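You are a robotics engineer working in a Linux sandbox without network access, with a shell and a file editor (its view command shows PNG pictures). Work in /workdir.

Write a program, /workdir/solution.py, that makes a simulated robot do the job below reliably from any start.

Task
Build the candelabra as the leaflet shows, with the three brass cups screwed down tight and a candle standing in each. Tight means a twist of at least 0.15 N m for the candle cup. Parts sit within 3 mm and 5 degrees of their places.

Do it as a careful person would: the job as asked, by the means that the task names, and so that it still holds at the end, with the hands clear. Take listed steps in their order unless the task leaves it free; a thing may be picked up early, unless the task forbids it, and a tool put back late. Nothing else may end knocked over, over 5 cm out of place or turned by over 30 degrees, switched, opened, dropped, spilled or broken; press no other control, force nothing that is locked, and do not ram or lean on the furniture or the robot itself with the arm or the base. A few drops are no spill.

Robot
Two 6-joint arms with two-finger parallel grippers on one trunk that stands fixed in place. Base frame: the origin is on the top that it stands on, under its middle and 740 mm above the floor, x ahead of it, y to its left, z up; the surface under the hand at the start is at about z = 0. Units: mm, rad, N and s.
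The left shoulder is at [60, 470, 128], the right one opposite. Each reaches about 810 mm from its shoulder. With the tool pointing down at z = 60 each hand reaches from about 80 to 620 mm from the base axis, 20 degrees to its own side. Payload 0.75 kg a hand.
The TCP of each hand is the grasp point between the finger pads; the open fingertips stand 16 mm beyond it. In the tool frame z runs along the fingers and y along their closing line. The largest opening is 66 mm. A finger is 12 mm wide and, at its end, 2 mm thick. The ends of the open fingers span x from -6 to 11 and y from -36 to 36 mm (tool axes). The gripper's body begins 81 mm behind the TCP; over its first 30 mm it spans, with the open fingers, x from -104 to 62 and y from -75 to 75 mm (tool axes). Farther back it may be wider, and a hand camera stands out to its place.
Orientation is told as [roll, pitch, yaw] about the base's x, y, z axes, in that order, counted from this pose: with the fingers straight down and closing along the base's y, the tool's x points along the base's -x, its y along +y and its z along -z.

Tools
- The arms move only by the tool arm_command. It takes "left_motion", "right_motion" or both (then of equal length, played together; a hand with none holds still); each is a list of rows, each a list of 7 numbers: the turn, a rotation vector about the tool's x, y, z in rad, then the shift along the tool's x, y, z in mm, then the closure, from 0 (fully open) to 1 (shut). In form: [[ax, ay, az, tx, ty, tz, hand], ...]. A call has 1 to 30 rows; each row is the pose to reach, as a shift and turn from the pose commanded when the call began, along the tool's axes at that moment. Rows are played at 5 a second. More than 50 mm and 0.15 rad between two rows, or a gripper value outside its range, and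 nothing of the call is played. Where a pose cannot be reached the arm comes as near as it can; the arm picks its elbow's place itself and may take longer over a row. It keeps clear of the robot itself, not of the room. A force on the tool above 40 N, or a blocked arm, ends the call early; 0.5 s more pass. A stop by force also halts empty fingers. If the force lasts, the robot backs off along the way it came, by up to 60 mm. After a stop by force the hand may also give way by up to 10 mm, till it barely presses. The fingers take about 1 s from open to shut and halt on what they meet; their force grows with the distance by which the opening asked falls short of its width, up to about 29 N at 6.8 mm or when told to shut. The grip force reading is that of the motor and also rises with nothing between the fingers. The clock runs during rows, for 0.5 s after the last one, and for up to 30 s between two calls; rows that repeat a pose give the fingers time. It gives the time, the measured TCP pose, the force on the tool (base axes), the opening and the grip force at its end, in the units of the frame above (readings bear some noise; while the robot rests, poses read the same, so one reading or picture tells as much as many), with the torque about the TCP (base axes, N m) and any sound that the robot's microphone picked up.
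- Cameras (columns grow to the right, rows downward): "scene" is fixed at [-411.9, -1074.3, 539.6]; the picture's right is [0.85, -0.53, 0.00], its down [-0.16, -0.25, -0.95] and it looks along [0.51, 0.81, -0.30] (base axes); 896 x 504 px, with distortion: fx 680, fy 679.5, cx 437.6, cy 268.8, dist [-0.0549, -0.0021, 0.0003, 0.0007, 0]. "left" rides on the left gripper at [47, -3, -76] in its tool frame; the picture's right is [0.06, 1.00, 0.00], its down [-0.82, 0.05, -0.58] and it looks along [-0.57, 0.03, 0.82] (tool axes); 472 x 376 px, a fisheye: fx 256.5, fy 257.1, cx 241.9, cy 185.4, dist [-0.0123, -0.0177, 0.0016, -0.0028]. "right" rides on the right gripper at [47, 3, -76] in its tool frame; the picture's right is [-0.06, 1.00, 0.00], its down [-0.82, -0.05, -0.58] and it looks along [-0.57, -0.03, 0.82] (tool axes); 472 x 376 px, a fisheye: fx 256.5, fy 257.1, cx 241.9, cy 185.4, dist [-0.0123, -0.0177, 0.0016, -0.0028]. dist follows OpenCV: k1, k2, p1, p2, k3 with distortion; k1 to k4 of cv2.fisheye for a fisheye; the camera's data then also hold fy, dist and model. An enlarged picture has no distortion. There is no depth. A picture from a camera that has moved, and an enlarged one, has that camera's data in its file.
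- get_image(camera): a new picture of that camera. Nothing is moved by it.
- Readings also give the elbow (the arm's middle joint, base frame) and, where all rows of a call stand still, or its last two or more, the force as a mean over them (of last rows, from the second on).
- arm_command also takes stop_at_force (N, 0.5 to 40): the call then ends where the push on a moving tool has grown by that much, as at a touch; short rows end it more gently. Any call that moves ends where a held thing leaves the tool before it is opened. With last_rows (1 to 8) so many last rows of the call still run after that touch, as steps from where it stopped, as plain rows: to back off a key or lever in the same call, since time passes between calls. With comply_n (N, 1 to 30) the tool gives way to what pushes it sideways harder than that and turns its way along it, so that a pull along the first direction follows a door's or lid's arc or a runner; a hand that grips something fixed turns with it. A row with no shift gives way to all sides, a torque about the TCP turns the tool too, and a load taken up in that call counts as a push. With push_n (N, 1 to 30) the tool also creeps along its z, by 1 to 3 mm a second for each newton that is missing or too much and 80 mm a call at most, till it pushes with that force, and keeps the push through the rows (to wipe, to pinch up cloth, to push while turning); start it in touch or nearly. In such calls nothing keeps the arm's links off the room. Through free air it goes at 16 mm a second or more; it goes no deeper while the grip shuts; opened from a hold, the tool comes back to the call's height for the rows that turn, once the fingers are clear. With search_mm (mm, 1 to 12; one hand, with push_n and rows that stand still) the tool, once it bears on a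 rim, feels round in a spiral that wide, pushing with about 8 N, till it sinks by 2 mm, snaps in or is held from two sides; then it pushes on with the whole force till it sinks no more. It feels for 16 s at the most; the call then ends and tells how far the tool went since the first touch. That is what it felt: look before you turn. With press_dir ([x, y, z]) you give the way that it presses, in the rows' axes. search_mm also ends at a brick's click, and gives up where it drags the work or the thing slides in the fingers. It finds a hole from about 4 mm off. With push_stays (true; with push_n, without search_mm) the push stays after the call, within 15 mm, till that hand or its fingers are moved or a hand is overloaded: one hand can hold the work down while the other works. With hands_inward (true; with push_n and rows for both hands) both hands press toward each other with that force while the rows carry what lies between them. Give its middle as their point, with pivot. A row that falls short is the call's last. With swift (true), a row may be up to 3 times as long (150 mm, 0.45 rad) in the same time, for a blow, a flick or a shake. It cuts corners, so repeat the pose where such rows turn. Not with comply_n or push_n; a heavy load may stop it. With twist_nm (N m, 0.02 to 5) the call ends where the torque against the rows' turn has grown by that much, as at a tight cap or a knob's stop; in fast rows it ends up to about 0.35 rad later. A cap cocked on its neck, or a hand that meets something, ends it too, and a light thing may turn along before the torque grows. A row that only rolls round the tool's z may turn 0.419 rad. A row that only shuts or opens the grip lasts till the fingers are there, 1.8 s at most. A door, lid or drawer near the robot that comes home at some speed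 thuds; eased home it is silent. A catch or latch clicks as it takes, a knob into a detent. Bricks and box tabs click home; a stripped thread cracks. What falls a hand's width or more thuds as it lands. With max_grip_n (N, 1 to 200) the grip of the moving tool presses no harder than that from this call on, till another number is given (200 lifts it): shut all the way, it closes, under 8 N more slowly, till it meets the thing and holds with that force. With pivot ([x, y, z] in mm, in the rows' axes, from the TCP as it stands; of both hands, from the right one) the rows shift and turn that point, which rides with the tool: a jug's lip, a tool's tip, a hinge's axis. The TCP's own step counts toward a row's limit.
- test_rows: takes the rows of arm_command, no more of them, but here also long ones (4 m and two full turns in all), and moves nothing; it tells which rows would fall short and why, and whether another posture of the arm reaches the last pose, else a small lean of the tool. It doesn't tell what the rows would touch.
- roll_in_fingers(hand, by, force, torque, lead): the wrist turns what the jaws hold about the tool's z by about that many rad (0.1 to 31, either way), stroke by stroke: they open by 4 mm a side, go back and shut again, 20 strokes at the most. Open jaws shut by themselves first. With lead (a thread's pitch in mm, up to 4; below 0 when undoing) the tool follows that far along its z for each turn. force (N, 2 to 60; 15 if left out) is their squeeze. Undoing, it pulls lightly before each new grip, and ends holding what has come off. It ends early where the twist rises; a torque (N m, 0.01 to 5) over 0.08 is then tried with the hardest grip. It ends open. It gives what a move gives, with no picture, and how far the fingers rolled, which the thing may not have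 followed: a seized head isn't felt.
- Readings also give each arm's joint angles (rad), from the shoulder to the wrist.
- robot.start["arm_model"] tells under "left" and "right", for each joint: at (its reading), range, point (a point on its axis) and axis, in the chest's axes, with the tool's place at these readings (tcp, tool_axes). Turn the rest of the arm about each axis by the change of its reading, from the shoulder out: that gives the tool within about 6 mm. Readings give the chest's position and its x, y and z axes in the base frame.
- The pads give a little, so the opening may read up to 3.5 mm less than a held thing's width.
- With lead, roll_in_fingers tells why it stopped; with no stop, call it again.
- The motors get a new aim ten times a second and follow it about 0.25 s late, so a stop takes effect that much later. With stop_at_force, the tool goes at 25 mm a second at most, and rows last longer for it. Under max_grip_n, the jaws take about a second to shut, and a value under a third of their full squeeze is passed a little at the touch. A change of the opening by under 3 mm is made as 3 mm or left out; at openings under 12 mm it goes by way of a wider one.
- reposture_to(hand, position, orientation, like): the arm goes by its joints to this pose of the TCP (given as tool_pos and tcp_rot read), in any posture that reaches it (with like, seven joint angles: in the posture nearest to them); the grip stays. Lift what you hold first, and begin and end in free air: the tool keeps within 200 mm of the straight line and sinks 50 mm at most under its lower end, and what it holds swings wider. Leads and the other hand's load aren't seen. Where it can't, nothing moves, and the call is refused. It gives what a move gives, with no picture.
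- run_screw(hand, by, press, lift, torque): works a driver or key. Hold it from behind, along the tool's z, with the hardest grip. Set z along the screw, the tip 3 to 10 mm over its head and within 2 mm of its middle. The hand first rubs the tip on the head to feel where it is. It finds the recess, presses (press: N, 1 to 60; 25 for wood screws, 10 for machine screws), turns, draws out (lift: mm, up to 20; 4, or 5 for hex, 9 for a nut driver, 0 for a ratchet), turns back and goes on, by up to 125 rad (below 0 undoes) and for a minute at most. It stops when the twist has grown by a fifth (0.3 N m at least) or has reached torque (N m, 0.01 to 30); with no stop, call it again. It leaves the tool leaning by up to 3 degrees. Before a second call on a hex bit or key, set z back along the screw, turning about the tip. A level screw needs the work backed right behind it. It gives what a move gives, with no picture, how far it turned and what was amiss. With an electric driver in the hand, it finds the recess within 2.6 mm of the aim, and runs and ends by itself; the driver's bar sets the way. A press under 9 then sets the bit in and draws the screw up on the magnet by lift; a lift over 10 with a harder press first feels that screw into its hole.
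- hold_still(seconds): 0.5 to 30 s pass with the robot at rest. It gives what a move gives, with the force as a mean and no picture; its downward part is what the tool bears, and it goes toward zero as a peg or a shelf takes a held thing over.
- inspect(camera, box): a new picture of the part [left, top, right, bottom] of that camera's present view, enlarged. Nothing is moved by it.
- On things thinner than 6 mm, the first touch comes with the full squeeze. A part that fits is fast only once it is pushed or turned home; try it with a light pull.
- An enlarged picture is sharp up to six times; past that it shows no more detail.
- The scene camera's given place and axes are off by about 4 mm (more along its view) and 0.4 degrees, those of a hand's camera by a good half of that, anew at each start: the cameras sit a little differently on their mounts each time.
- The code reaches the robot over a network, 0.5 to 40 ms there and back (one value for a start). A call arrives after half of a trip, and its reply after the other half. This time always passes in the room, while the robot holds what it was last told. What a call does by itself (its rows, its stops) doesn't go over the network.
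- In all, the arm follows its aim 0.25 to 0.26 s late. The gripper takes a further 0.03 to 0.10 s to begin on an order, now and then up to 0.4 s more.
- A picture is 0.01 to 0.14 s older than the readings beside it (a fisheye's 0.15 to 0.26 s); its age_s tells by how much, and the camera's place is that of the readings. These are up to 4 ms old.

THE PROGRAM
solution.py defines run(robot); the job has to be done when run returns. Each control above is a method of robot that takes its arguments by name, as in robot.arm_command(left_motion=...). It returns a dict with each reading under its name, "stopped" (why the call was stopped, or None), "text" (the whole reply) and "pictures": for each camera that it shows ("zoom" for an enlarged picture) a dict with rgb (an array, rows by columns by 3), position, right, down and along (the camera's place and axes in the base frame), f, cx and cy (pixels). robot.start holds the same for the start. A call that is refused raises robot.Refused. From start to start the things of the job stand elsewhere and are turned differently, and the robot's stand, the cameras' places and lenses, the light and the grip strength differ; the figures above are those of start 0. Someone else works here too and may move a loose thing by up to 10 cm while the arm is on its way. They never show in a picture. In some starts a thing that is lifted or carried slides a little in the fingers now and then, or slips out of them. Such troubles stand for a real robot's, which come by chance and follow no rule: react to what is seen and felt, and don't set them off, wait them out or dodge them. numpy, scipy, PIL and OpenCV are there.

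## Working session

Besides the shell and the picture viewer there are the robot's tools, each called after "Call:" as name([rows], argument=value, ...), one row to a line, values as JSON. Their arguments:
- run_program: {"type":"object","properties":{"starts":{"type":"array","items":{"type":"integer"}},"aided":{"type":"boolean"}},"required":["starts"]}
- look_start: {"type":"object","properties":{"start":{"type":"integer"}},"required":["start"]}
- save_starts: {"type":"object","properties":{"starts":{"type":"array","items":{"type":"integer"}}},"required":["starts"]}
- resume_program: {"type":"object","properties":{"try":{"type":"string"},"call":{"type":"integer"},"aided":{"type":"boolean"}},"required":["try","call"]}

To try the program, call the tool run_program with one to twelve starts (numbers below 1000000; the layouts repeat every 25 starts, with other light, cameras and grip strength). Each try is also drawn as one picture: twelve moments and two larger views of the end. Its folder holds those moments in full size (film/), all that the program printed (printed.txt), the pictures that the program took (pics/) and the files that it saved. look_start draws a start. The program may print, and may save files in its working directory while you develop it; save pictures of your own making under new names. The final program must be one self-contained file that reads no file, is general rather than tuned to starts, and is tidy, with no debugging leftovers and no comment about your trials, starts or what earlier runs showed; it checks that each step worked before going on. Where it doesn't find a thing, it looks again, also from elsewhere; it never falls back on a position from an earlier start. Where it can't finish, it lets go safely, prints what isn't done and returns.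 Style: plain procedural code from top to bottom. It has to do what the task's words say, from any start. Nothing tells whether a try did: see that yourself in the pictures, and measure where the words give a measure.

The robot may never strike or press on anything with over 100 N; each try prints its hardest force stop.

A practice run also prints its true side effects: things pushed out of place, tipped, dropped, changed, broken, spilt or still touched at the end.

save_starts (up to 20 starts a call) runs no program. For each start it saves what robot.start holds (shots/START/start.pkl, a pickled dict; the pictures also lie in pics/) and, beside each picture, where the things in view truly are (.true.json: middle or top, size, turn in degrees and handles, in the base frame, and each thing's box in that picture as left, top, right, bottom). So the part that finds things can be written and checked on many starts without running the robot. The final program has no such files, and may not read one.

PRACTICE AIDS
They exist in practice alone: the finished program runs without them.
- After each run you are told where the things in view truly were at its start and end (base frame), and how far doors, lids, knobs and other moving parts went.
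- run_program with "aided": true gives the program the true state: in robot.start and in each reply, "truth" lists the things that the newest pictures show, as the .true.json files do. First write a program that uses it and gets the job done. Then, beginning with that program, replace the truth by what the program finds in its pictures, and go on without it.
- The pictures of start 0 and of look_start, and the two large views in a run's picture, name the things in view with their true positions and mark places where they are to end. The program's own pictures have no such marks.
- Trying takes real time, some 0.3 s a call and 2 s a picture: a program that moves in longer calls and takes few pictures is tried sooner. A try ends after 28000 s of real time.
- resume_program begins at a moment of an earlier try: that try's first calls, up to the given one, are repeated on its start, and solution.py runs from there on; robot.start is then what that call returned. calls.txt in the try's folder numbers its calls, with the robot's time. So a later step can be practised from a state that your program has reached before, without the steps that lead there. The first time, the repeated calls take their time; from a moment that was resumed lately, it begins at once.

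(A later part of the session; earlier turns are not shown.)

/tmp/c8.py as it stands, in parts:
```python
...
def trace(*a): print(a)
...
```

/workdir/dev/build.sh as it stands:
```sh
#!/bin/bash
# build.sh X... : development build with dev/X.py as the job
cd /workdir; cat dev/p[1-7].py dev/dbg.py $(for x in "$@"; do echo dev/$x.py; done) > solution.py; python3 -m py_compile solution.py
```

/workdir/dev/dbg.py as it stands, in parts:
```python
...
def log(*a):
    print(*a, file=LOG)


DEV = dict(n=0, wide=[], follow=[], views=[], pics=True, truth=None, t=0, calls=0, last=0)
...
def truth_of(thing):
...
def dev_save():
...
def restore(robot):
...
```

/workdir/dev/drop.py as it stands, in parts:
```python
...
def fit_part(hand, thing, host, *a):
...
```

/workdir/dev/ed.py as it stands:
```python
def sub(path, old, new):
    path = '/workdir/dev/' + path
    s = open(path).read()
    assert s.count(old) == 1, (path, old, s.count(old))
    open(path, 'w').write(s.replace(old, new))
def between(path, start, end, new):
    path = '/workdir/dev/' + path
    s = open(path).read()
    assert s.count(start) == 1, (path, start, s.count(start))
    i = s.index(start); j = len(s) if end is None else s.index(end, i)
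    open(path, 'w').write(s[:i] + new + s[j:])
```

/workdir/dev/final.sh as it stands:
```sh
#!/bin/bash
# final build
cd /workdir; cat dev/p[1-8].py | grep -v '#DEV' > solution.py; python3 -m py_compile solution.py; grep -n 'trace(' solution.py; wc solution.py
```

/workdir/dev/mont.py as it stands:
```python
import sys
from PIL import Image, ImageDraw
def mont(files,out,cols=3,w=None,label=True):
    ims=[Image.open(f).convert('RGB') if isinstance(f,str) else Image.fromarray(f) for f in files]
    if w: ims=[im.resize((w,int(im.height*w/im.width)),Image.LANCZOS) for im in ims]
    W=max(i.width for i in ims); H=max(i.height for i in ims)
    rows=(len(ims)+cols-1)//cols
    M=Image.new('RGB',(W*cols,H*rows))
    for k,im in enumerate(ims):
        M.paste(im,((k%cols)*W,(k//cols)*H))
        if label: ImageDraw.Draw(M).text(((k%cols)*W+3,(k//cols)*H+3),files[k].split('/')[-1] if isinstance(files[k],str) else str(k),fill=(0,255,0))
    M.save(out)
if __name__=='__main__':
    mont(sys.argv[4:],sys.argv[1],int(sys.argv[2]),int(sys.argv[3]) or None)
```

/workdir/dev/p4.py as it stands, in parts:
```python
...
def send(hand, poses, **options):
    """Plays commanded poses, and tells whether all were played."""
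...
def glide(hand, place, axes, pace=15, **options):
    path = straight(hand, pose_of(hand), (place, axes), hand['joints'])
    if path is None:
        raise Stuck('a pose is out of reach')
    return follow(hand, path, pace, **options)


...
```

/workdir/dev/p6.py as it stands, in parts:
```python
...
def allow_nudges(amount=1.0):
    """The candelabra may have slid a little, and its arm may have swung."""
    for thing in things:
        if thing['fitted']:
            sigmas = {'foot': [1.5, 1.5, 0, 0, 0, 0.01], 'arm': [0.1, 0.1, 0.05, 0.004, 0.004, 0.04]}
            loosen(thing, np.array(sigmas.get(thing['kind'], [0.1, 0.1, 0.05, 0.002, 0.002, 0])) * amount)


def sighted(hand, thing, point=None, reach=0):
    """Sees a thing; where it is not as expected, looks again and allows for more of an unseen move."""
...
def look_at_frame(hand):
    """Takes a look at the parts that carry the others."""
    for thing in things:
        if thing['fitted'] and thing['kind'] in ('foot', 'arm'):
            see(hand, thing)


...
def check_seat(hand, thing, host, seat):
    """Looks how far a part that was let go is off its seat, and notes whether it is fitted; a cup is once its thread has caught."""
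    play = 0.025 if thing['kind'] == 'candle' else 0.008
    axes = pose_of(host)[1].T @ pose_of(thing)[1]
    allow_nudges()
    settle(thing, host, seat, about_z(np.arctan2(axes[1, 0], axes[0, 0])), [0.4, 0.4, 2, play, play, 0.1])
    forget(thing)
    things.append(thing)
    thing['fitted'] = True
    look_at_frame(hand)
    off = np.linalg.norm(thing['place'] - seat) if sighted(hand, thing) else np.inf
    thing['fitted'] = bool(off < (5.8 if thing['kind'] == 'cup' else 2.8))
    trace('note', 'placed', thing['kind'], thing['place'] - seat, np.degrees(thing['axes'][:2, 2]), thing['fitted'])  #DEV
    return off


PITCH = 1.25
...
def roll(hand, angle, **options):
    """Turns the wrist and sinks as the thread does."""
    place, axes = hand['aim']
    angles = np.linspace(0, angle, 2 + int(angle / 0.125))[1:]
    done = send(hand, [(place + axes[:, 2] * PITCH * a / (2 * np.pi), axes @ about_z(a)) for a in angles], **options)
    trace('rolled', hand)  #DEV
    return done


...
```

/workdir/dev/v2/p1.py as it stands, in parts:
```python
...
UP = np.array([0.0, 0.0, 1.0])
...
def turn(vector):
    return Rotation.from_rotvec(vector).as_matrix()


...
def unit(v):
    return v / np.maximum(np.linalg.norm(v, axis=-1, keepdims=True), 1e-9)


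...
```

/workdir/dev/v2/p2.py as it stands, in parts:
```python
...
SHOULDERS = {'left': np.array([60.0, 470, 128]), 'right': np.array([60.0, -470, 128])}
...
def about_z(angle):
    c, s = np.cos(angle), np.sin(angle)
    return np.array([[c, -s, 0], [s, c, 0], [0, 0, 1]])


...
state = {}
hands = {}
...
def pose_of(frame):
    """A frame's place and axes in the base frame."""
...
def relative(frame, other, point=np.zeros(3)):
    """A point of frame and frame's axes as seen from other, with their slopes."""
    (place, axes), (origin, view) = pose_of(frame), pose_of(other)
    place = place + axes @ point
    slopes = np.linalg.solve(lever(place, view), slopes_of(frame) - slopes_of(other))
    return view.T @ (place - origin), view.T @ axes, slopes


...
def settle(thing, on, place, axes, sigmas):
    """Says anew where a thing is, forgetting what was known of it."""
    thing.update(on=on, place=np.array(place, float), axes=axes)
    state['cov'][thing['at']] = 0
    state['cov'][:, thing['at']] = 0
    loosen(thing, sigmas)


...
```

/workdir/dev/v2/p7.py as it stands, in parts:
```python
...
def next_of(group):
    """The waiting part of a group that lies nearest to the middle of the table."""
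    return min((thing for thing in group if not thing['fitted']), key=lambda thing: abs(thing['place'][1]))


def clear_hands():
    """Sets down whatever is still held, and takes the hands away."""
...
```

```bash
cd /workdir; cat dev/drop.py | head -60; cat > dev/x7.py <<'EOF'


def run(robot):
    """lean the candles on purpose and see how well it is measured"""
    label = restore(robot)
    left, right = hands['left'], hands['right']
    kit = state['kit']
    (foot, stem, collar, arm), pans, cups, candles = kit[:4], kit[4:7], kit[7:10], kit[10:]
    rng = np.random.default_rng(int(robot.start['t'] * 10))
    plain_let_go, plain_check = let_go, check_seat
    pushed = []

    def leaning_let_go(hand, thing, on):
        if thing['kind'] == 'candle' and on is not None and not any(thing is p for p in pushed):
            pushed.append(thing)
            place, axes = pose_of(hand)
            out = unit((place - SHOULDERS['right']) * [1, 1, 0])
            angle = [np.pi, 0, rng.uniform(0, 6.3)][len(pushed) - 1] + rng.normal() * 0.3
            way = about_z(angle) @ out
            base = pose_of(thing)[0]
            rot = turn(np.cross(UP, way) * 0.15)
            glide(hand, base + rot @ (place - base), rot @ axes, 3, touching=True)
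            log(f"[{DEV['t']:.0f}] LEAN angle {np.degrees(angle):.0f}")
        plain_let_go(hand, thing, on)

    def probing_check(hand, thing, host, seat):
        if thing['kind'] == 'candle':
            import copy
            for play in (0.025, 0.05, 0.08):
                saved = state['cov'].copy(), [dict(e, **{k: e[k].copy() for k in ('error', 'place', 'axes') if k in e}) for e in state['entries']]
                axes = pose_of(host)[1].T @ pose_of(thing)[1]
                allow_nudges()
                settle(thing, host, seat, about_z(np.arctan2(axes[1, 0], axes[0, 0])), [0.4, 0.4, 2, play, play, 0.1])
                thing['fitted'] = True
                look_at_frame(hand)
                ok = sighted(hand, thing)
                sig = np.sqrt(np.diag(state['cov'][thing['at'], thing['at']]))
                far = np.linalg.norm(relative(thing, hand['camera'], UP * 70)[0])
                log(f"[{DEV['t']:.0f}] PROBE far {far:.0f} play {play} ok {ok} off {thing['place'] - seat} lean {np.degrees(np.linalg.norm(thing['axes'][:2, 2])):.1f} sig {np.degrees(sig[3:5])}" + truth_of(thing).split(']')[-1])
                state['cov'] = saved[0]
                for e, s in zip(state['entries'], saved[1]):
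                    e.update(s)
        off = plain_check(hand, thing, host, seat)
        return off

    globals().update(let_go=leaning_let_go, check_seat=probing_check)
    try:
        for cup in sorted(cups, key=lambda t: -np.linalg.norm(pose_of(t)[0] - SHOULDERS['right'])):
            fit_part(right, next_of(candles), cup, UP * 15, 21)
        for candle in candles:
            fit_part(right, candle, candle['on'], UP * 15, 21)
        print('DONE')
    except Exception as trouble:
        import traceback
        log(traceback.format_exc())
        print('FAILED', repr(trouble))
    finally:
        dev_save()
    clear_hands()
EOF
bash dev/build.sh x7
```

```text
import os
START = int(os.getcwd().split('start')[-1])
RNG = np.random.default_rng(START)
DROPPED = set()
_follow, _fit = follow, fit_part


def follow(hand, path, pace, touching=False, **options):
    load = carried(hand)
    if load and load[0]['kind'] in PLAN and load[0]['at'].start not in DROPPED and (pace == 30 or pace == 8 and RNG.random() < 0.3):
        DROPPED.add(load[0]['at'].start)
        if RNG.random() < PLAN[load[0]['kind']]:
            qs = np.array([hand['joints']] + list(path))
            s = np.r_[0, np.cumsum(np.linalg.norm(np.diff(qs[:, :3], axis=0), axis=1) + 1e-6)]
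            at = (RNG.uniform(0.6, 1) if pace == 8 else 0.7 * RNG.random() ** 2) * s[-1]
            _follow(hand, [q for q, k in zip(qs[1:], s[1:]) if k < at] + [np.array([np.interp(at, s, c) for c in qs.T])], pace)
            log('DROP', load[0]['kind'], pose_of(load[0])[0])
            print('DROP', load[0]['kind'], pose_of(load[0])[0].round())
            lose(load[0])
            set_fingers(hand, 66)
            send(hand, [hand['aim']] * 8)
            raise Stuck('-')
    return _follow(hand, path, pace, touching, **options)


def fit_part(hand, thing, host, *a):
    try:
        if host is not None and host['fitted']:
            _fit(hand, thing, host, *a)
    except Stuck as trouble:
        if thing['kind'] in ('stem', 'collar', 'arm') or any(carried(h) for h in hands.values()):
            raise
        log('GAVE UP', trouble)
        print('GAVE UP', trouble)
        clear_hands()
        thing['place'] = thing['place'] + [0, 1e4, 0]
        forget(thing)
```

Call:
resume_program(try="033_start46", call=805, aided=true)

```text
start 46: the program ran to its end; ended at 1146 s after 205 calls; force stops 0; side effects: none; picture: runs/042_start46/film.png
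truly, at the start (base frame, mm): candelabra foot middle [243.0, 82.0, 83.0], turned -87.0 degrees; china stem middle [245.0, -250.0, 50.0], turned 180.0 degrees; brass collar middle [257.0, -378.0, 19.0], turned 155.0 degrees; brass arm middle [320.0, -310.0, 42.0], turned -90.0 degrees; drip pan middle [248.0, 435.0, 19.0], turned 180.0 degrees; dinner candle middle [415.0, -285.0, 78.0], turned 180.0 degrees; drip pan middle [271.0, 362.0, 19.0], turned -176.0 degrees; dinner candle middle [415.0, -345.0, 78.0], turned 180.0 degrees; drip pan middle [248.0, 265.0, 19.0], turned 180.0 degrees; dinner candle middle [415.0, -405.0, 78.0], turned 180.0 degrees; candle cup middle [332.0, 435.0, 30.0], turned 180.0 degrees; candle cup middle [332.0, 350.0, 30.0], turned 180.0 degrees; candle cup middle [332.0, 265.0, 30.0], turned 180.0 degrees; leaflet middle [642.0, 240.0, 133.0], turned -86.0 degrees
truly, at the end (base frame, mm): candelabra foot middle [269.0, 50.0, 83.0], turned -97.0 degrees; china stem middle [269.0, 50.0, 72.0], turned -50.0 degrees; brass collar middle [269.0, 50.0, 116.0], turned -64.0 degrees; brass arm middle [269.0, 49.0, 125.0], turned 21.0 degrees; drip pan middle [353.0, 82.0, 143.0], turned 75.0 degrees; dinner candle middle [353.0, 82.0, 227.0], turned -49.0 degrees; drip pan middle [185.0, 16.0, 143.0], turned 17.0 degrees; dinner candle middle [269.0, 49.0, 243.0], turned -49.0 degrees; drip pan middle [268.0, 49.0, 159.0], turned -177.0 degrees; dinner candle middle [185.0, 17.0, 227.0], turned -25.0 degrees; candle cup middle [353.0, 82.0, 160.0], turned -169.0 degrees; candle cup middle [185.0, 17.0, 160.0], turned -171.0 degrees; candle cup middle [269.0, 50.0, 176.0], turned 165.0 degrees; jar medallion middle [210.0, 650.0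, 16.0], turned -90.0 degrees; brass bridge middle [120.0, 650.0, 24.0], turned -90.0 degrees
DONE
```

```bash
cd /workdir; r=$(ls -d runs/*_start46 | tail -1); echo $r; grep -E 'LEAN|PROBE|placed|TROUBLE|!!|Error' $r/log.txt | cut -c1-170
```

```text
runs/042_start46
[1002] LEAN angle 162
[1005] PROBE far 124 play 0.025 ok True off [ 0.   0.1 -0.6] lean 4.4 sig [0.7 0.8] tilt8/5 yaw-50.0
[1005] PROBE far 123 play 0.05 ok True off [ 0. -0. -0.] lean 5.9 sig [0.7 1.1] tilt8/6 yaw-50.0
[1005] PROBE far 123 play 0.08 ok True off [ 0.  -0.   0.1] lean 6.1 sig [0.7 1.1] tilt8/6 yaw-50.0
[1005] placed candle [-0.   0.1 -0.7] [0.3 4.5] True
[1047] LEAN angle 19
[1050] PROBE far 109 play 0.025 ok True off [ 0.2  0.3 -1. ] lean 0.8 sig [0.4 0.5] tilt0/1 yaw-50.0
[1050] PROBE far 109 play 0.05 ok True off [ 0.2  0.3 -1.1] lean 0.9 sig [0.4 0.5] tilt0/1 yaw-50.0
[1050] PROBE far 110 play 0.08 ok True off [ 0.2  0.2 -1.2] lean 1.0 sig [0.4 0.6] tilt0/1 yaw-50.0
[1050] placed candle [ 0.2  0.3 -1.1] [ 0.7 -0.2] True
[1101] LEAN angle 133
[1104] PROBE far 127 play 0.025 ok True off [ 0.1 -0.1 -1. ] lean 1.0 sig [0.5 0.6] tilt0/1 yaw-25.0
[1104] PROBE far 127 play 0.05 ok True off [ 0. -0. -1.] lean 1.3 sig [0.6 0.7] tilt0/1 yaw-25.0
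[1104] PROBE far 127 play 0.08 ok True off [ 0. -0. -1.] lean 1.4 sig [0.7 0.8] tilt0/1 yaw-25.0
[1104] placed candle [ 0.1 -0.1 -0.9] [ 0.8 -0.5] True
[1116] PROBE far 227 play 0.025 ok True off [-0.1 -0.1 -0.3] lean 0.1 sig [0.6 0.7] tilt0/0 yaw-49.0
[1116] PROBE far 227 play 0.05 ok True off [-0.1 -0.1 -0.5] lean 0.2 sig [0.6 0.9] tilt0/0 yaw-49.0
[1116] PROBE far 227 play 0.08 ok True off [-0.1 -0.1 -0.5] lean 0.2 sig [0.7 0.9] tilt0/0 yaw-49.0
[1116] placed candle [-0.1 -0.1 -0.3] [0.1 0. ] True
[1127] PROBE far 231 play 0.025 ok True off [ 0.   0.1 -0.6] lean 0.0 sig [0.5 0.7] tilt0/0 yaw-25.0
[1127] PROBE far 231 play 0.05 ok True off [ 0.   0.  -0.6] lean 0.0 sig [0.5 0.7] tilt0/0 yaw-25.0
[1127] PROBE far 231 play 0.08 ok True off [ 0.   0.1 -0.7] lean 0.0 sig [0.5 0.8] tilt0/0 yaw-25.0
[1127] placed candle [ 0.   0.1 -0.7] [-0. -0.] True
[1139] PROBE far 232 play 0.025 ok True off [ 0.   0.2 -0.4] lean 0.2 sig [0.4 0.7] tilt0/0 yaw-49.0
[1139] PROBE far 233 play 0.05 ok True off [ 0.   0.2 -0.5] lean 0.3 sig [0.4 0.9] tilt0/0 yaw-49.0
[1139] PROBE far 233 play 0.08 ok True off [ 0.   0.1 -0.7] lean 0.2 sig [0.4 1. ] tilt0/0 yaw-49.0
[1139] placed candle [ 0.1  0.2 -0.5] [0.3 0. ] True
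```

```bash
cd /workdir/dev; python3 - <<'EOF'
from ed import *
sub('p6.py', '''    """Looks how far a part that was let go is off its seat, and notes whether it is fitted; a cup is once its thread has caught."""
    play = 0.025 if''', '''    """Looks how far a part that was let go is off its seat; it is fitted if it stands there upright, a cup once its thread has caught."""
    play = 0.05 if''')
sub('p6.py', '''    thing['fitted'] = bool(off < (5.8 if thing['kind'] == 'cup' else 2.8))
''', '''    thing['fitted'] = bool(off < (5.8 if thing['kind'] == 'cup' else 2.8) and np.linalg.norm(thing['axes'][:2, 2]) < 0.05)
''')
sub('p6.py', '''    done = send(hand, [(place + axes[:, 2] * PITCH * a / (2 * np.pi), axes @ about_z(a)) for a in angles], **options)
    trace('rolled', hand)  #DEV
    return done
''', '''    return send(hand, [(place + axes[:, 2] * PITCH * a / (2 * np.pi), axes @ about_z(a)) for a in angles], **options)
''')
EOF
cat > x8.py <<'EOF'


def run(robot):
    """lean the candles on purpose; where they come upright by themselves, make the first candle's checks fail all the same"""
    label = restore(robot)
    left, right = hands['left'], hands['right']
    kit = state['kit']
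    (foot, stem, collar, arm), pans, cups, candles = kit[:4], kit[4:7], kit[7:10], kit[10:]
    rng = np.random.default_rng(int(robot.start['t'] * 10))
    plain_let_go, plain_check = let_go, check_seat
    pushed, checks = [], {}

    def leaning_let_go(hand, thing, on):
        if thing['kind'] == 'candle' and on is not None and not any(thing is p for p in pushed):
            pushed.append(thing)
            place, axes = pose_of(hand)
            out = unit((place - SHOULDERS['right']) * [1, 1, 0])
            angle = np.pi + rng.normal() * 0.5
            way = about_z(angle) @ out
            base = pose_of(thing)[0]
            rot = turn(np.cross(UP, way) * 0.16)
            glide(hand, base + rot @ (place - base), rot @ axes, 3, touching=True)
            log(f"[{DEV['t']:.0f}] LEAN angle {np.degrees(angle):.0f}")
        plain_let_go(hand, thing, on)

    def probing_check(hand, thing, host, seat):
        off = plain_check(hand, thing, host, seat)
        if thing['kind'] == 'candle':
            k = thing['at'].start
            checks[k] = checks.get(k, 0) + 1
            far = np.linalg.norm(relative(thing, hand['camera'], UP * 70)[0])
            log(f"[{DEV['t']:.0f}] PROBE far {far:.0f} fitted {thing['fitted']} off {thing['place'] - seat} lean {np.degrees(np.linalg.norm(thing['axes'][:2, 2])):.1f}" + truth_of(thing).split(']')[-1])
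            if checks[k] <= 2 and len(checks) == 3 or checks[k] in (3, 4) and len(pushed) == 3 and thing is pushed[1]:
                thing['fitted'] = False
        return off

    globals().update(let_go=leaning_let_go, check_seat=probing_check)
    try:
        for cup in sorted(cups, key=lambda t: -np.linalg.norm(pose_of(t)[0] - SHOULDERS['right'])):
            fit_part(right, next_of(candles), cup, UP * 15, 21)
        for candle in candles:
            fit_part(right, candle, candle['on'], UP * 15, 21)
        print('DONE')
    except Exception as trouble:
        import traceback
        log(traceback.format_exc())
        print('FAILED', repr(trouble))
    finally:
        dev_save()
    clear_hands()
EOF
cd ..; bash dev/build.sh x8
```

```text
(no output)
```

Call:
resume_program(try="033_start46", call=805, aided=true)

```text
start 46: the program ran to its end; ended at 1296 s after 311 calls; force stops 0; side effects: none; picture: runs/043_start46/film.png
truly, at the start (base frame, mm): candelabra foot middle [243.0, 82.0, 83.0], turned -87.0 degrees; china stem middle [245.0, -250.0, 50.0], turned 180.0 degrees; brass collar middle [257.0, -378.0, 19.0], turned 155.0 degrees; brass arm middle [320.0, -310.0, 42.0], turned -90.0 degrees; drip pan middle [248.0, 435.0, 19.0], turned 180.0 degrees; dinner candle middle [415.0, -285.0, 78.0], turned 180.0 degrees; drip pan middle [271.0, 362.0, 19.0], turned -176.0 degrees; dinner candle middle [415.0, -345.0, 78.0], turned 180.0 degrees; drip pan middle [248.0, 265.0, 19.0], turned 180.0 degrees; dinner candle middle [415.0, -405.0, 78.0], turned 180.0 degrees; candle cup middle [332.0, 435.0, 30.0], turned 180.0 degrees; candle cup middle [332.0, 350.0, 30.0], turned 180.0 degrees; candle cup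 middle [332.0, 265.0, 30.0], turned 180.0 degrees; leaflet middle [642.0, 240.0, 133.0], turned -86.0 degrees
truly, at the end (base frame, mm): candelabra foot middle [271.0, 48.0, 83.0], turned -100.0 degrees; china stem middle [271.0, 48.0, 72.0], turned -53.0 degrees; brass collar middle [271.0, 48.0, 116.0], turned -67.0 degrees; brass arm middle [271.0, 47.0, 125.0], turned 18.0 degrees; drip pan middle [357.0, 75.0, 143.0], turned 72.0 degrees; dinner candle middle [356.0, 75.0, 227.0], turned -55.0 degrees; drip pan middle [186.0, 19.0, 143.0], turned 14.0 degrees; dinner candle middle [272.0, 48.0, 243.0], turned -8.0 degrees; drip pan middle [271.0, 48.0, 159.0], turned -180.0 degrees; dinner candle middle [185.0, 19.0, 227.0], turned -12.0 degrees; candle cup middle [357.0, 75.0, 160.0], turned -171.0 degrees; candle cup middle [185.0, 19.0, 160.0], turned -174.0 degrees; candle cup middle [271.0, 48.0, 176.0], turned 162.0 degrees; jar medallion middle [210.0, 650.0, 16.0], turned -90.0 degrees; brass bridge middle [120.0, 650.0, 24.0], turned -90.0 degrees
Setback: the candle does not sit right
Setback: the candle does not sit right
DONE
```

```bash
cd /workdir; r=$(ls -d runs/*_start46 | tail -1); echo $r; grep -E 'LEAN|PROBE|grip |TROUBLE|!!|Error' $r/log.txt | cut -c1-170
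```

```text
runs/043_start46
[952] grip candle q0 cost 2.6 41.252961249419265
[997] LEAN angle 187
[1000] PROBE far 131 fitted True off [ 0.1  0.1 -0.1] lean 1.4 tilt0/1 yaw-50.0
[1000] grip candle q0 cost 2.4 34.37746770784939
[1044] LEAN angle 150
[1047] PROBE far 138 fitted False off [ 0.1  0.  -0.4] lean 8.0 tilt8/8 yaw-48.0
[1047] TROUBLE the candle does not sit right
[1056] PROBE far 236 fitted False off [0.1 0.4 0.7] lean 7.3 tilt8/7 yaw-48.0
[1056] grip candle q0 cost 2.2 41.252961249419265
[1092] PROBE far 119 fitted True off [-0.  -0.2 -1.3] lean 1.3 tilt0/1 yaw-28.0
[1092] grip candle q0 cost 2.4 34.37746770784939
[1139] LEAN angle 135
[1142] PROBE far 124 fitted False off [-0.1 -0.2 -0.3] lean 4.8 tilt6/5 yaw-24.0
[1142] TROUBLE the candle does not sit right
[1152] PROBE far 233 fitted False off [ 0.  -0.2  0.1] lean 5.5 tilt6/5 yaw-24.0
[1152] grip candle q0 cost 2.6 34.37746770784939
[1188] PROBE far 117 fitted True off [ 0.2  0.3 -1.1] lean 1.2 tilt0/1 yaw-12.0
[1198] PROBE far 227 fitted True off [-0.  -0.1 -0.5] lean 0.2 tilt0/1 yaw-50.0
[1198] grip candle q0 cost 2.8 48.70141258611997
[1231] PROBE far 125 fitted True off [-0.  -0.  -0.9] lean 0.7 tilt0/0 yaw-55.0
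[1241] PROBE far 230 fitted True off [ 0.1  0.1 -0.5] lean 0.6 tilt0/0 yaw-12.0
[1251] PROBE far 233 fitted True off [ 0.  -0.1 -0.8] lean 0.5 tilt0/0 yaw-28.0
[1251] grip candle q0 cost 2.3 34.37746770784939
[1290] PROBE far 119 fitted True off [ 0.1 -0.3 -0.9] lean 1.4 tilt0/1 yaw-8.0
```

```bash
cd /workdir; bash dev/final.sh; diff dev/final_v2.py solution.py; cp solution.py dev/final_v3.py; mkdir -p dev/v3; cp dev/p[1-8].py dev/v3/; awk '{printf "%s", substr($4,1,1)=="i" ? "i" : "a"; if ($1%100==0) printf "  %s %s\n", $1, $2}' runs/036_start105/calls.txt
```

```text
625:    samples = sample(picture, thing, centre - axes @ point, axes, others if np.trace(cov[:3, :3]) < 15 ** 2 else ())
1114:        if any(np.linalg.norm(place - other) < 12 and np.trace(axes.T @ turned) > 2.8 for other, turned in checked):
 1979 12900 95706 solution.py
1716,1717c1716,1717
<     """Looks how far a part that was let go is off its seat, and notes whether it is fitted; a cup is once its thread has caught."""
<     play = 0.025 if thing['kind'] == 'candle' else 0.008
---
>     """Looks how far a part that was let go is off its seat; it is fitted if it stands there upright, a cup once its thread has caught."""
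>     play = 0.05 if thing['kind'] == 'candle' else 0.008
1726c1726
<     thing['fitted'] = bool(off < (5.8 if thing['kind'] == 'cup' else 2.8))
---
>     thing['fitted'] = bool(off < (5.8 if thing['kind'] == 'cup' else 2.8) and np.linalg.norm(thing['axes'][:2, 2]) < 0.05)
1748,1749c1748
<     done = send(hand, [(place + axes[:, 2] * PITCH * a / (2 * np.pi), axes @ about_z(a)) for a in angles], **options)
<     return done
---
>     return send(hand, [(place + axes[:, 2] * PITCH * a / (2 * np.pi), axes @ about_z(a)) for a in angles], **options)
aaaaiiaaiaaiaiaaiiiiiiiaiaiiiiiiaaiiiiiiaiiaiaaiaiaiiiiiiaiiiiiiaaiiiiiiaaaaiaiaiaaiaiaiaaaaiaaiaiai  100 139.1
iaaaiaiaiaiaiaaiiiaiiaaiiaiiaaaaaaaiiaaiaiaiaiaiaaiiiaiiaiiaiiaaaaaiiaaiaiaiaiaiaaiiiaiiaiiaaaiiaiia  200 255.2
aiiaaaaaaaiiaaaaaiiiaaiiaaiaiaiaiaiaiiiiaiiaiiaaaiiaaaiiiaaiaiaiaiaiaaiiiiaiiaaiiaaiiaaaiiiaaiaiaiai  300 363.4
aiaaiiiiaiiaiiaaaaaaaiiaaaiiiaaiaiaiaiaiaiiiiaiiaiiaaaaaaiiaaaiiiaaaaiiiaaaaaaaaaaaiiiaaaaaaaaaaaaai  400 503.1
iiaaaaaaaaaaaaaaaaaaaaaaaaaaaaaaaaaaaaaaaaaaaaaaaaaaaaaaaaaaaaaiiiaaaaaaaaaaaaaaaaaaaaaaaaaaaaaaaaaa  500 585.5
aaiiiaaaaaaaaaaaiiiaaaaiaiaiaaiaiaaiiiiiiaaaiiiiaiiiiaiiiiaiiiiaiiiiaiiiaaiiiiaiiaiiaaaaaaiiaaaiiiaa  600 704.2
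aaiiiaaaaaaaaaaaaiiiaaaaaaaaaaaaaaaaaaaaaaaaaaaaaaaaaaaaaaaaaaaaaaaaaaaaaiiiaaaaaaaaaaaaaaaaaaaaaaaa  700 810.6
aaaaaaaaaaaaaaaaaaaaaaaaaaaaaiiiaaaaaiaiaiaaaaaaiaiaaiiiiaiiaiiaaiiaaaiiiaaaaiiiaaaaaaaaaaiiiaaaaaaa  800 932.5
aaaaaaaaaaaaaaaaaaaaaaaaaaaaaaaaaaaaaaaaaaaaaaaiiiaaaaaaaaaaaaaaaaaaaaaaaaaaaaaaaaaaaaaaaaaaaaaaaaaa  900 1014.9
aaiiiaaaaiiaaaiaiaiaiaiaaiiiaaaaiiaaiiaaaiiaaaaiiiaaaiaiaiaiaiaaiiiiaaiiaaaiiaaaaaaaiiaaaaiiiaaaiaia  1000 1135.5
iaaiaiaaiiiiaiiaaiiaaaaaaaiiaaaaiiiaaaiiaiiiaaaiiaiiiaaaiiaiiiaa
```

View /workdir/runs/036_start105/film.png

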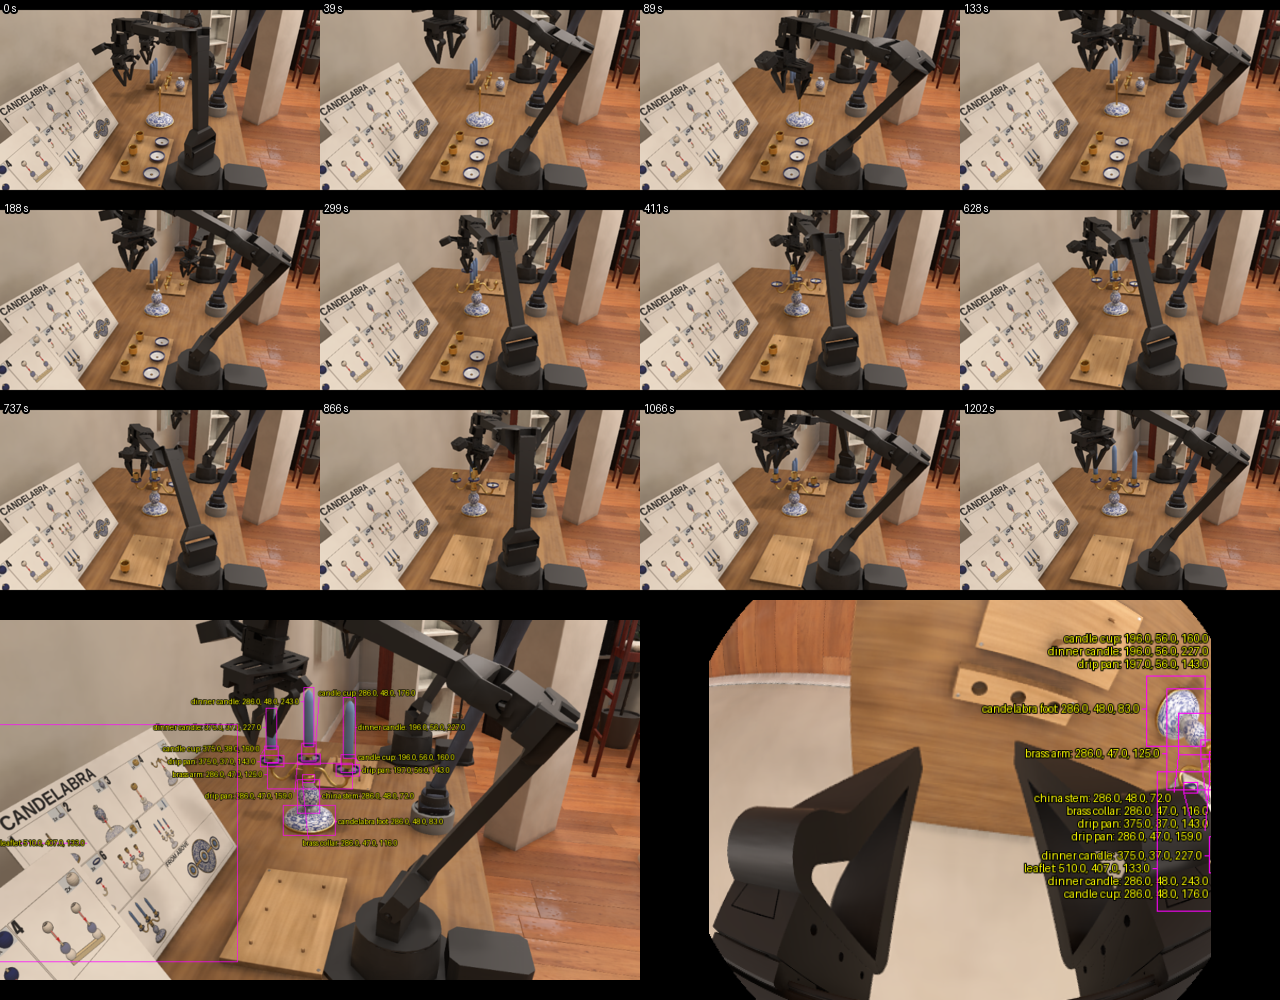

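```bash
cd /workdir; python3 - <<'EOF'
import glob,re,sys
sys.path.insert(0,'dev')
from mont import mont
fs=sorted(glob.glob('runs/036_start105/pics/*_zoom.png'),key=lambda f:int(f.split('/')[-1].split('_')[0]))
calls=[l.split() for l in open('runs/036_start105/calls.txt')]
ins=[int(c[0]) for c in calls if c[3]=='inspect']
print(len(fs),len(ins))
m=dict(zip(ins,fs))
sel=[n for n in ins if 398<=n<=575]
print([(n,m[n].split('/')[-1][:4]) for n in sel])
pick=[401,402,464,465,503,504,517,518,536,537,538,539,545,546,547,550,551,555,556,560,561,565,566,570]
mont([m[n] for n in pick if n in m],'/tmp/m2.png',6,250)
EOF
```

```text
365 365
[(400, '443_'), (401, '444_'), (402, '445_'), (464, '509_'), (465, '510_'), (466, '511_'), (503, '549_'), (504, '550_'), (505, '551_'), (517, '564_'), (518, '565_'), (519, '566_'), (524, '571_'), (526, '573_'), (528, '575_'), (531, '578_'), (533, '580_'), (536, '583_'), (537, '584_'), (538, '586_'), (539, '587_'), (540, '588_'), (541, '589_'), (545, '593_'), (546, '594_'), (547, '595_'), (548, '596_'), (550, '598_'), (551, '599_'), (552, '600_'), (553, '601_'), (555, '603_'), (556, '604_'), (557, '605_'), (558, '606_'), (560, '608_'), (561, '609_'), (562, '610_'), (563, '611_'), (565, '613_'), (566, '614_'), (567, '615_'), (568, '616_'), (570, '619_'), (571, '620_'), (572, '621_'), (575, '624_')]
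```

View /tmp/m2.png

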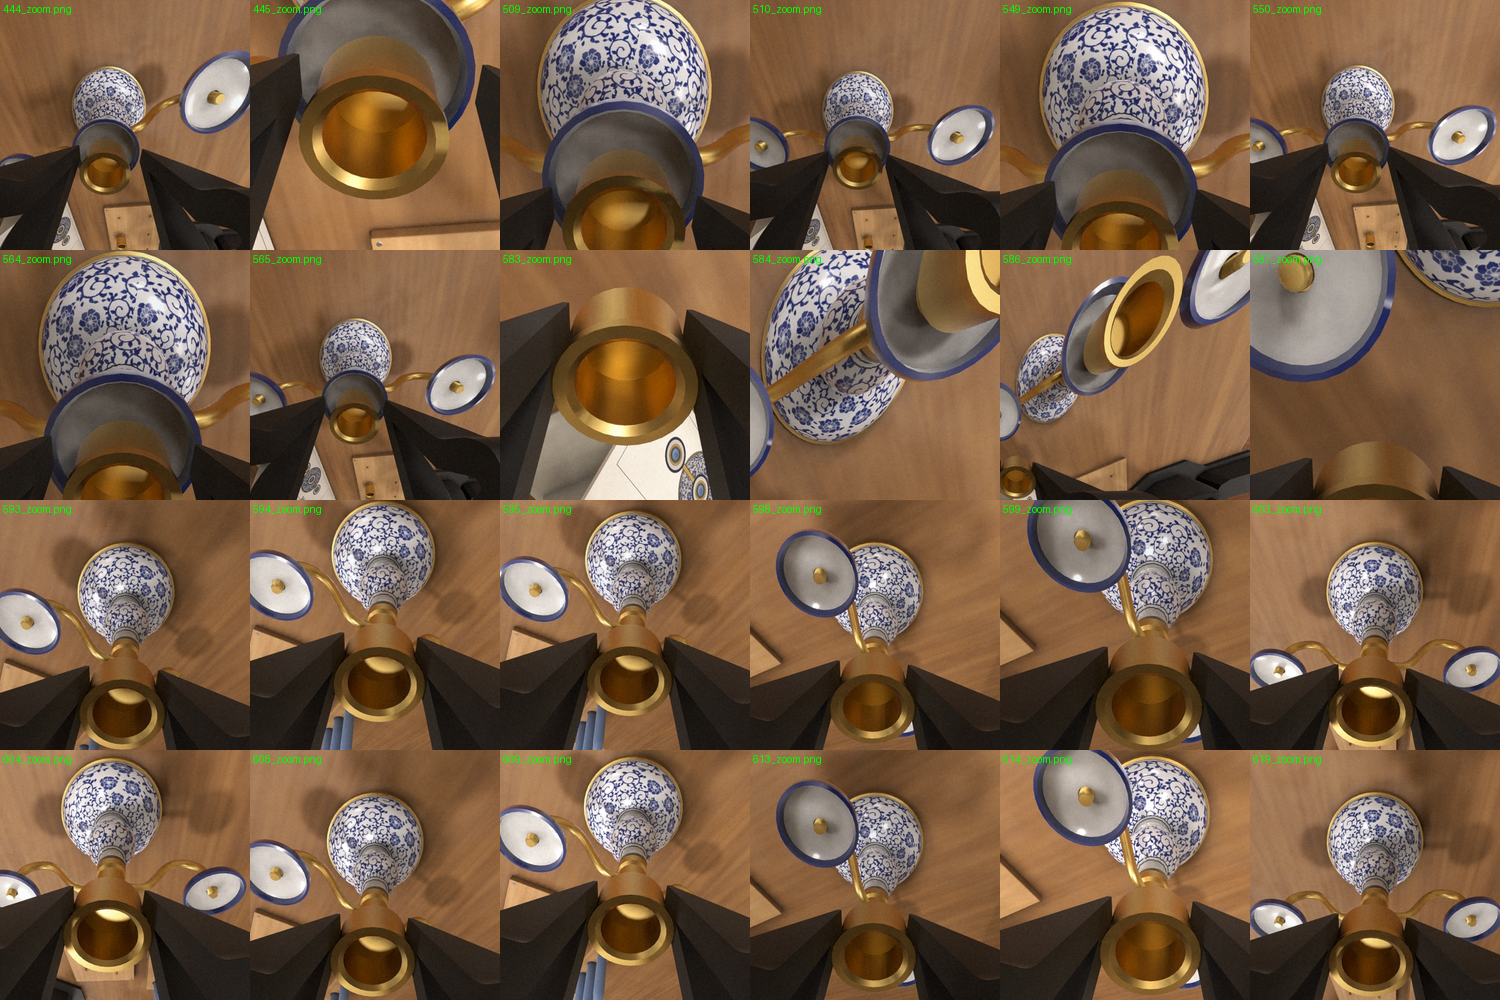

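```bash
cd /workdir; cat > dev/probe.py <<'EOF'


def run(robot):
    r = robot.hold_still(seconds=0.5)
    print('t', r['t'], 'F', r['left_ft_force'], 'T', r['left_torque'], 'gap', r['left_finger_gap'], 'q', r['left_joint angles'])
EOF
cp dev/probe.py solution.py; sed -n '400,468p' runs/036_start105/calls.txt | awk '{printf "%s:%s ", $1,$2}'
```

```text
400:503.1 401:503.3 402:503.4 403:504.6 404:505.3 405:506.6 406:507.7 407:508.4 408:509.1 409:509.8 410:510.7 411:511.5 412:512.2 413:512.9 414:513.6 415:514.3 416:515.0 417:515.8 418:516.5 419:517.2 420:517.9 421:518.6 422:519.4 423:520.1 424:520.8 425:521.5 426:522.2 427:522.9 428:523.7 429:524.5 430:525.2 431:525.9 432:526.6 433:527.3 434:528.1 435:528.8 436:529.5 437:530.2 438:530.9 439:531.6 440:532.6 441:533.3 442:534.0 443:534.7 444:535.4 445:536.1 446:536.9 447:537.6 448:538.3 449:539.0 450:539.7 451:540.4 452:541.2 453:541.9 454:542.6 455:543.3 456:544.0 457:544.8 458:545.5 459:546.6 460:547.9 461:552.4 462:557.0 463:557.7 464:558.1 465:558.4 466:558.6 467:560.1 468:561.1 
```

Call:
resume_program(try="036_start105", call=402, aided=true)

```text
start 105: the program ran to its end; ended at 504 s after 1 calls; force stops 0; side effects: none; picture: runs/044_start105/film.png
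truly, at the start (base frame, mm): candelabra foot middle [242.0, 139.0, 83.0], turned -84.0 degrees; china stem middle [195.0, -200.0, 50.0], turned 180.0 degrees; brass collar middle [193.0, -282.0, 19.0], turned 178.0 degrees; brass arm middle [270.0, -260.0, 42.0], turned -90.0 degrees; drip pan middle [198.0, 485.0, 19.0], turned 180.0 degrees; dinner candle middle [365.0, -235.0, 78.0], turned 180.0 degrees; drip pan middle [198.0, 400.0, 19.0], turned 180.0 degrees; dinner candle middle [365.0, -295.0, 78.0], turned 180.0 degrees; drip pan middle [198.0, 315.0, 19.0], turned 180.0 degrees; dinner candle middle [365.0, -355.0, 78.0], turned 180.0 degrees; candle cup middle [282.0, 485.0, 30.0], turned 180.0 degrees; candle cup middle [282.0, 400.0, 30.0], turned 180.0 degrees; candle cup middle [282.0, 315.0, 30.0], turned 180.0 degrees; leaflet middle [510.0, 407.0, 133.0], turned -91.0 degrees
truly, at the end (base frame, mm): candelabra foot middle [283.0, 46.0, 83.0], turned -87.0 degrees; china stem middle [283.0, 47.0, 72.0], turned 66.0 degrees; brass collar middle [283.0, 46.0, 116.0], turned -100.0 degrees; brass arm middle [283.0, 46.0, 125.0], turned -162.0 degrees; drip pan middle [198.0, 18.0, 144.0], turned -142.0 degrees; dinner candle middle [365.0, -235.0, 78.0], turned 180.0 degrees; drip pan middle [369.0, 74.0, 144.0], turned -86.0 degrees; dinner candle middle [365.0, -295.0, 78.0], turned 180.0 degrees; drip pan middle [283.0, 46.0, 160.0], turned -154.0 degrees; dinner candle middle [365.0, -355.0, 78.0], turned 180.0 degrees; candle cup middle [282.0, 485.0, 30.0], turned 180.0 degrees; candle cup middle [282.0, 400.0, 30.0], turned 180.0 degrees; candle cup middle [283.0, 46.0, 177.0], turned 113.0 degrees; leaflet middle [510.0, 407.0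, 133.0], turned -91.0 degrees
t 504.5 F [2.3, -3.7, -2.4] T [-0.19, -0.03, -0.03] gap 42.2 q [1.115, 0.417, 0.0, 1.101, -0.021, 1.578, 2.496]
```

Call:
resume_program(try="036_start105", call=466, aided=true)

```text
start 105: the program ran to its end; ended at 560 s after 1 calls; force stops 0; side effects: none; picture: runs/045_start105/film.png
truly, at the start (base frame, mm): candelabra foot middle [242.0, 139.0, 83.0], turned -84.0 degrees; china stem middle [195.0, -200.0, 50.0], turned 180.0 degrees; brass collar middle [193.0, -282.0, 19.0], turned 178.0 degrees; brass arm middle [270.0, -260.0, 42.0], turned -90.0 degrees; drip pan middle [198.0, 485.0, 19.0], turned 180.0 degrees; dinner candle middle [365.0, -235.0, 78.0], turned 180.0 degrees; drip pan middle [198.0, 400.0, 19.0], turned 180.0 degrees; dinner candle middle [365.0, -295.0, 78.0], turned 180.0 degrees; drip pan middle [198.0, 315.0, 19.0], turned 180.0 degrees; dinner candle middle [365.0, -355.0, 78.0], turned 180.0 degrees; candle cup middle [282.0, 485.0, 30.0], turned 180.0 degrees; candle cup middle [282.0, 400.0, 30.0], turned 180.0 degrees; candle cup middle [282.0, 315.0, 30.0], turned 180.0 degrees; leaflet middle [510.0, 407.0, 133.0], turned -91.0 degrees
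truly, at the end (base frame, mm): candelabra foot middle [282.0, 41.0, 83.0], turned -108.0 degrees; china stem middle [282.0, 41.0, 72.0], turned 45.0 degrees; brass collar middle [282.0, 40.0, 116.0], turned -121.0 degrees; brass arm middle [282.0, 40.0, 125.0], turned 177.0 degrees; drip pan middle [192.0, 44.0, 143.0], turned -163.0 degrees; dinner candle middle [365.0, -235.0, 78.0], turned 180.0 degrees; drip pan middle [372.0, 36.0, 143.0], turned -107.0 degrees; dinner candle middle [365.0, -295.0, 78.0], turned 180.0 degrees; drip pan middle [282.0, 40.0, 159.0], turned -175.0 degrees; dinner candle middle [365.0, -355.0, 78.0], turned 180.0 degrees; candle cup middle [282.0, 485.0, 30.0], turned 180.0 degrees; candle cup middle [282.0, 400.0, 30.0], turned 180.0 degrees; candle cup middle [282.0, 41.0, 176.0], turned -156.0 degrees; leaflet middle [510.0, 407.0, 133.0], turned -91.0 degrees
t 559.6 F [6.1, -11.8, 2.4] T [0.16, 0.11, -0.02] gap 42.2 q [1.108, 0.421, 0.0, 1.094, -0.019, 1.58, 2.494]
```

```bash
cd /workdir; cp dev/final_v3.py solution.py
```

```text
(no output)
```

```bash
cd /workdir; for r in runs/033_start*; do echo -n "$(basename $r): "; grep -E 'felt|placed cup' $r/log.txt | sed -E 's/^\[[0-9]+\] //; s/felt ([0-9.]+) in ([0-9]+) steps.*/\1(\2)/; s/placed cup \[ *[-0-9.]+ +[-0-9.]+ +([-0-9.]+) *\].*/h\1/' | tr '\n' ' '; echo; done; cat > dev/x9.py <<'EOF'


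_roll = roll


def roll(hand, angle, **options):
    done = _roll(hand, angle, **options)
    if angle < 0.05:
        trace('rolled', hand)
    return done


DEV['pics'] = False
EOF
bash dev/build.sh x9 x1
```

```text
033_start46: h3.2 h2.3 h1.2 0.258(12) h0.3 h3. h2.4 h1.6 0.284(6) h0.4 h2.8 h1.6 h0.7 0.281(5) h0.1 
033_start47: h3. h2.3 h1.5 0.271(11) h0.5 h3.2 h2.3 h1.6 0.285(2) h0.3 h2.8 h1.9 h1.1 0.305(5) h0.2 
033_start48: h3.2 h2.4 h1.4 0.276(8) h0.4 h3.2 h2.4 h1.4 0.276(10) h0.2 h3.1 h1.8 h0.8 0.288(3) h0.5 
033_start49: h3.1 h2.1 h1.4 0.206(12) h0.5 0.305(3) h0.6 h2.8 h1.5 h0.8 0.285(2) h0.4 h3. h2. h1.2 0.296(4) h0.5 
033_start50: h3.1 h2.3 h1.6 0.304(10) h0.7 h3.3 h2.3 h1.6 0.274(2) h0.5 h3.2 h2. h1. 0.304(12) h0.2 
033_start51: h3.3 h2.5 h1.5 0.234(12) h0.6 0.304(3) h0.8 h2.9 h1.6 h0.9 0.279(1) h0.2 h3.4 h2.2 h1.5 0.306(2) h0.4 
033_start53: h3.1 h2.2 h1.1 0.274(6) h0.5 h2.6 h1.5 h0.7 0.274(5) h0.3 h2.9 h2. h1.1 0.277(3) h0.2 
033_start56: h3.1 h2.2 h1.2 0.314(10) h0.4 h3. h2.1 h1.2 0.293(3) h0. h3.1 h1.9 h0.9 0.317(3) h0.4 
033_start58: h3.4 h2.6 h1.7 h1. 0.277(9) h0.3 h2.8 h2. h1.3 0.283(11) h0.1 h3.1 h2. h1. 0.293(1) h0.4 
033_start59: h3.1 h2.3 h1.3 0.320(6) h0.3 h3.4 h2.4 h1.7 0.279(3) h0.5 h3. h1.8 h0.8 0.293(4) h0.4 
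```

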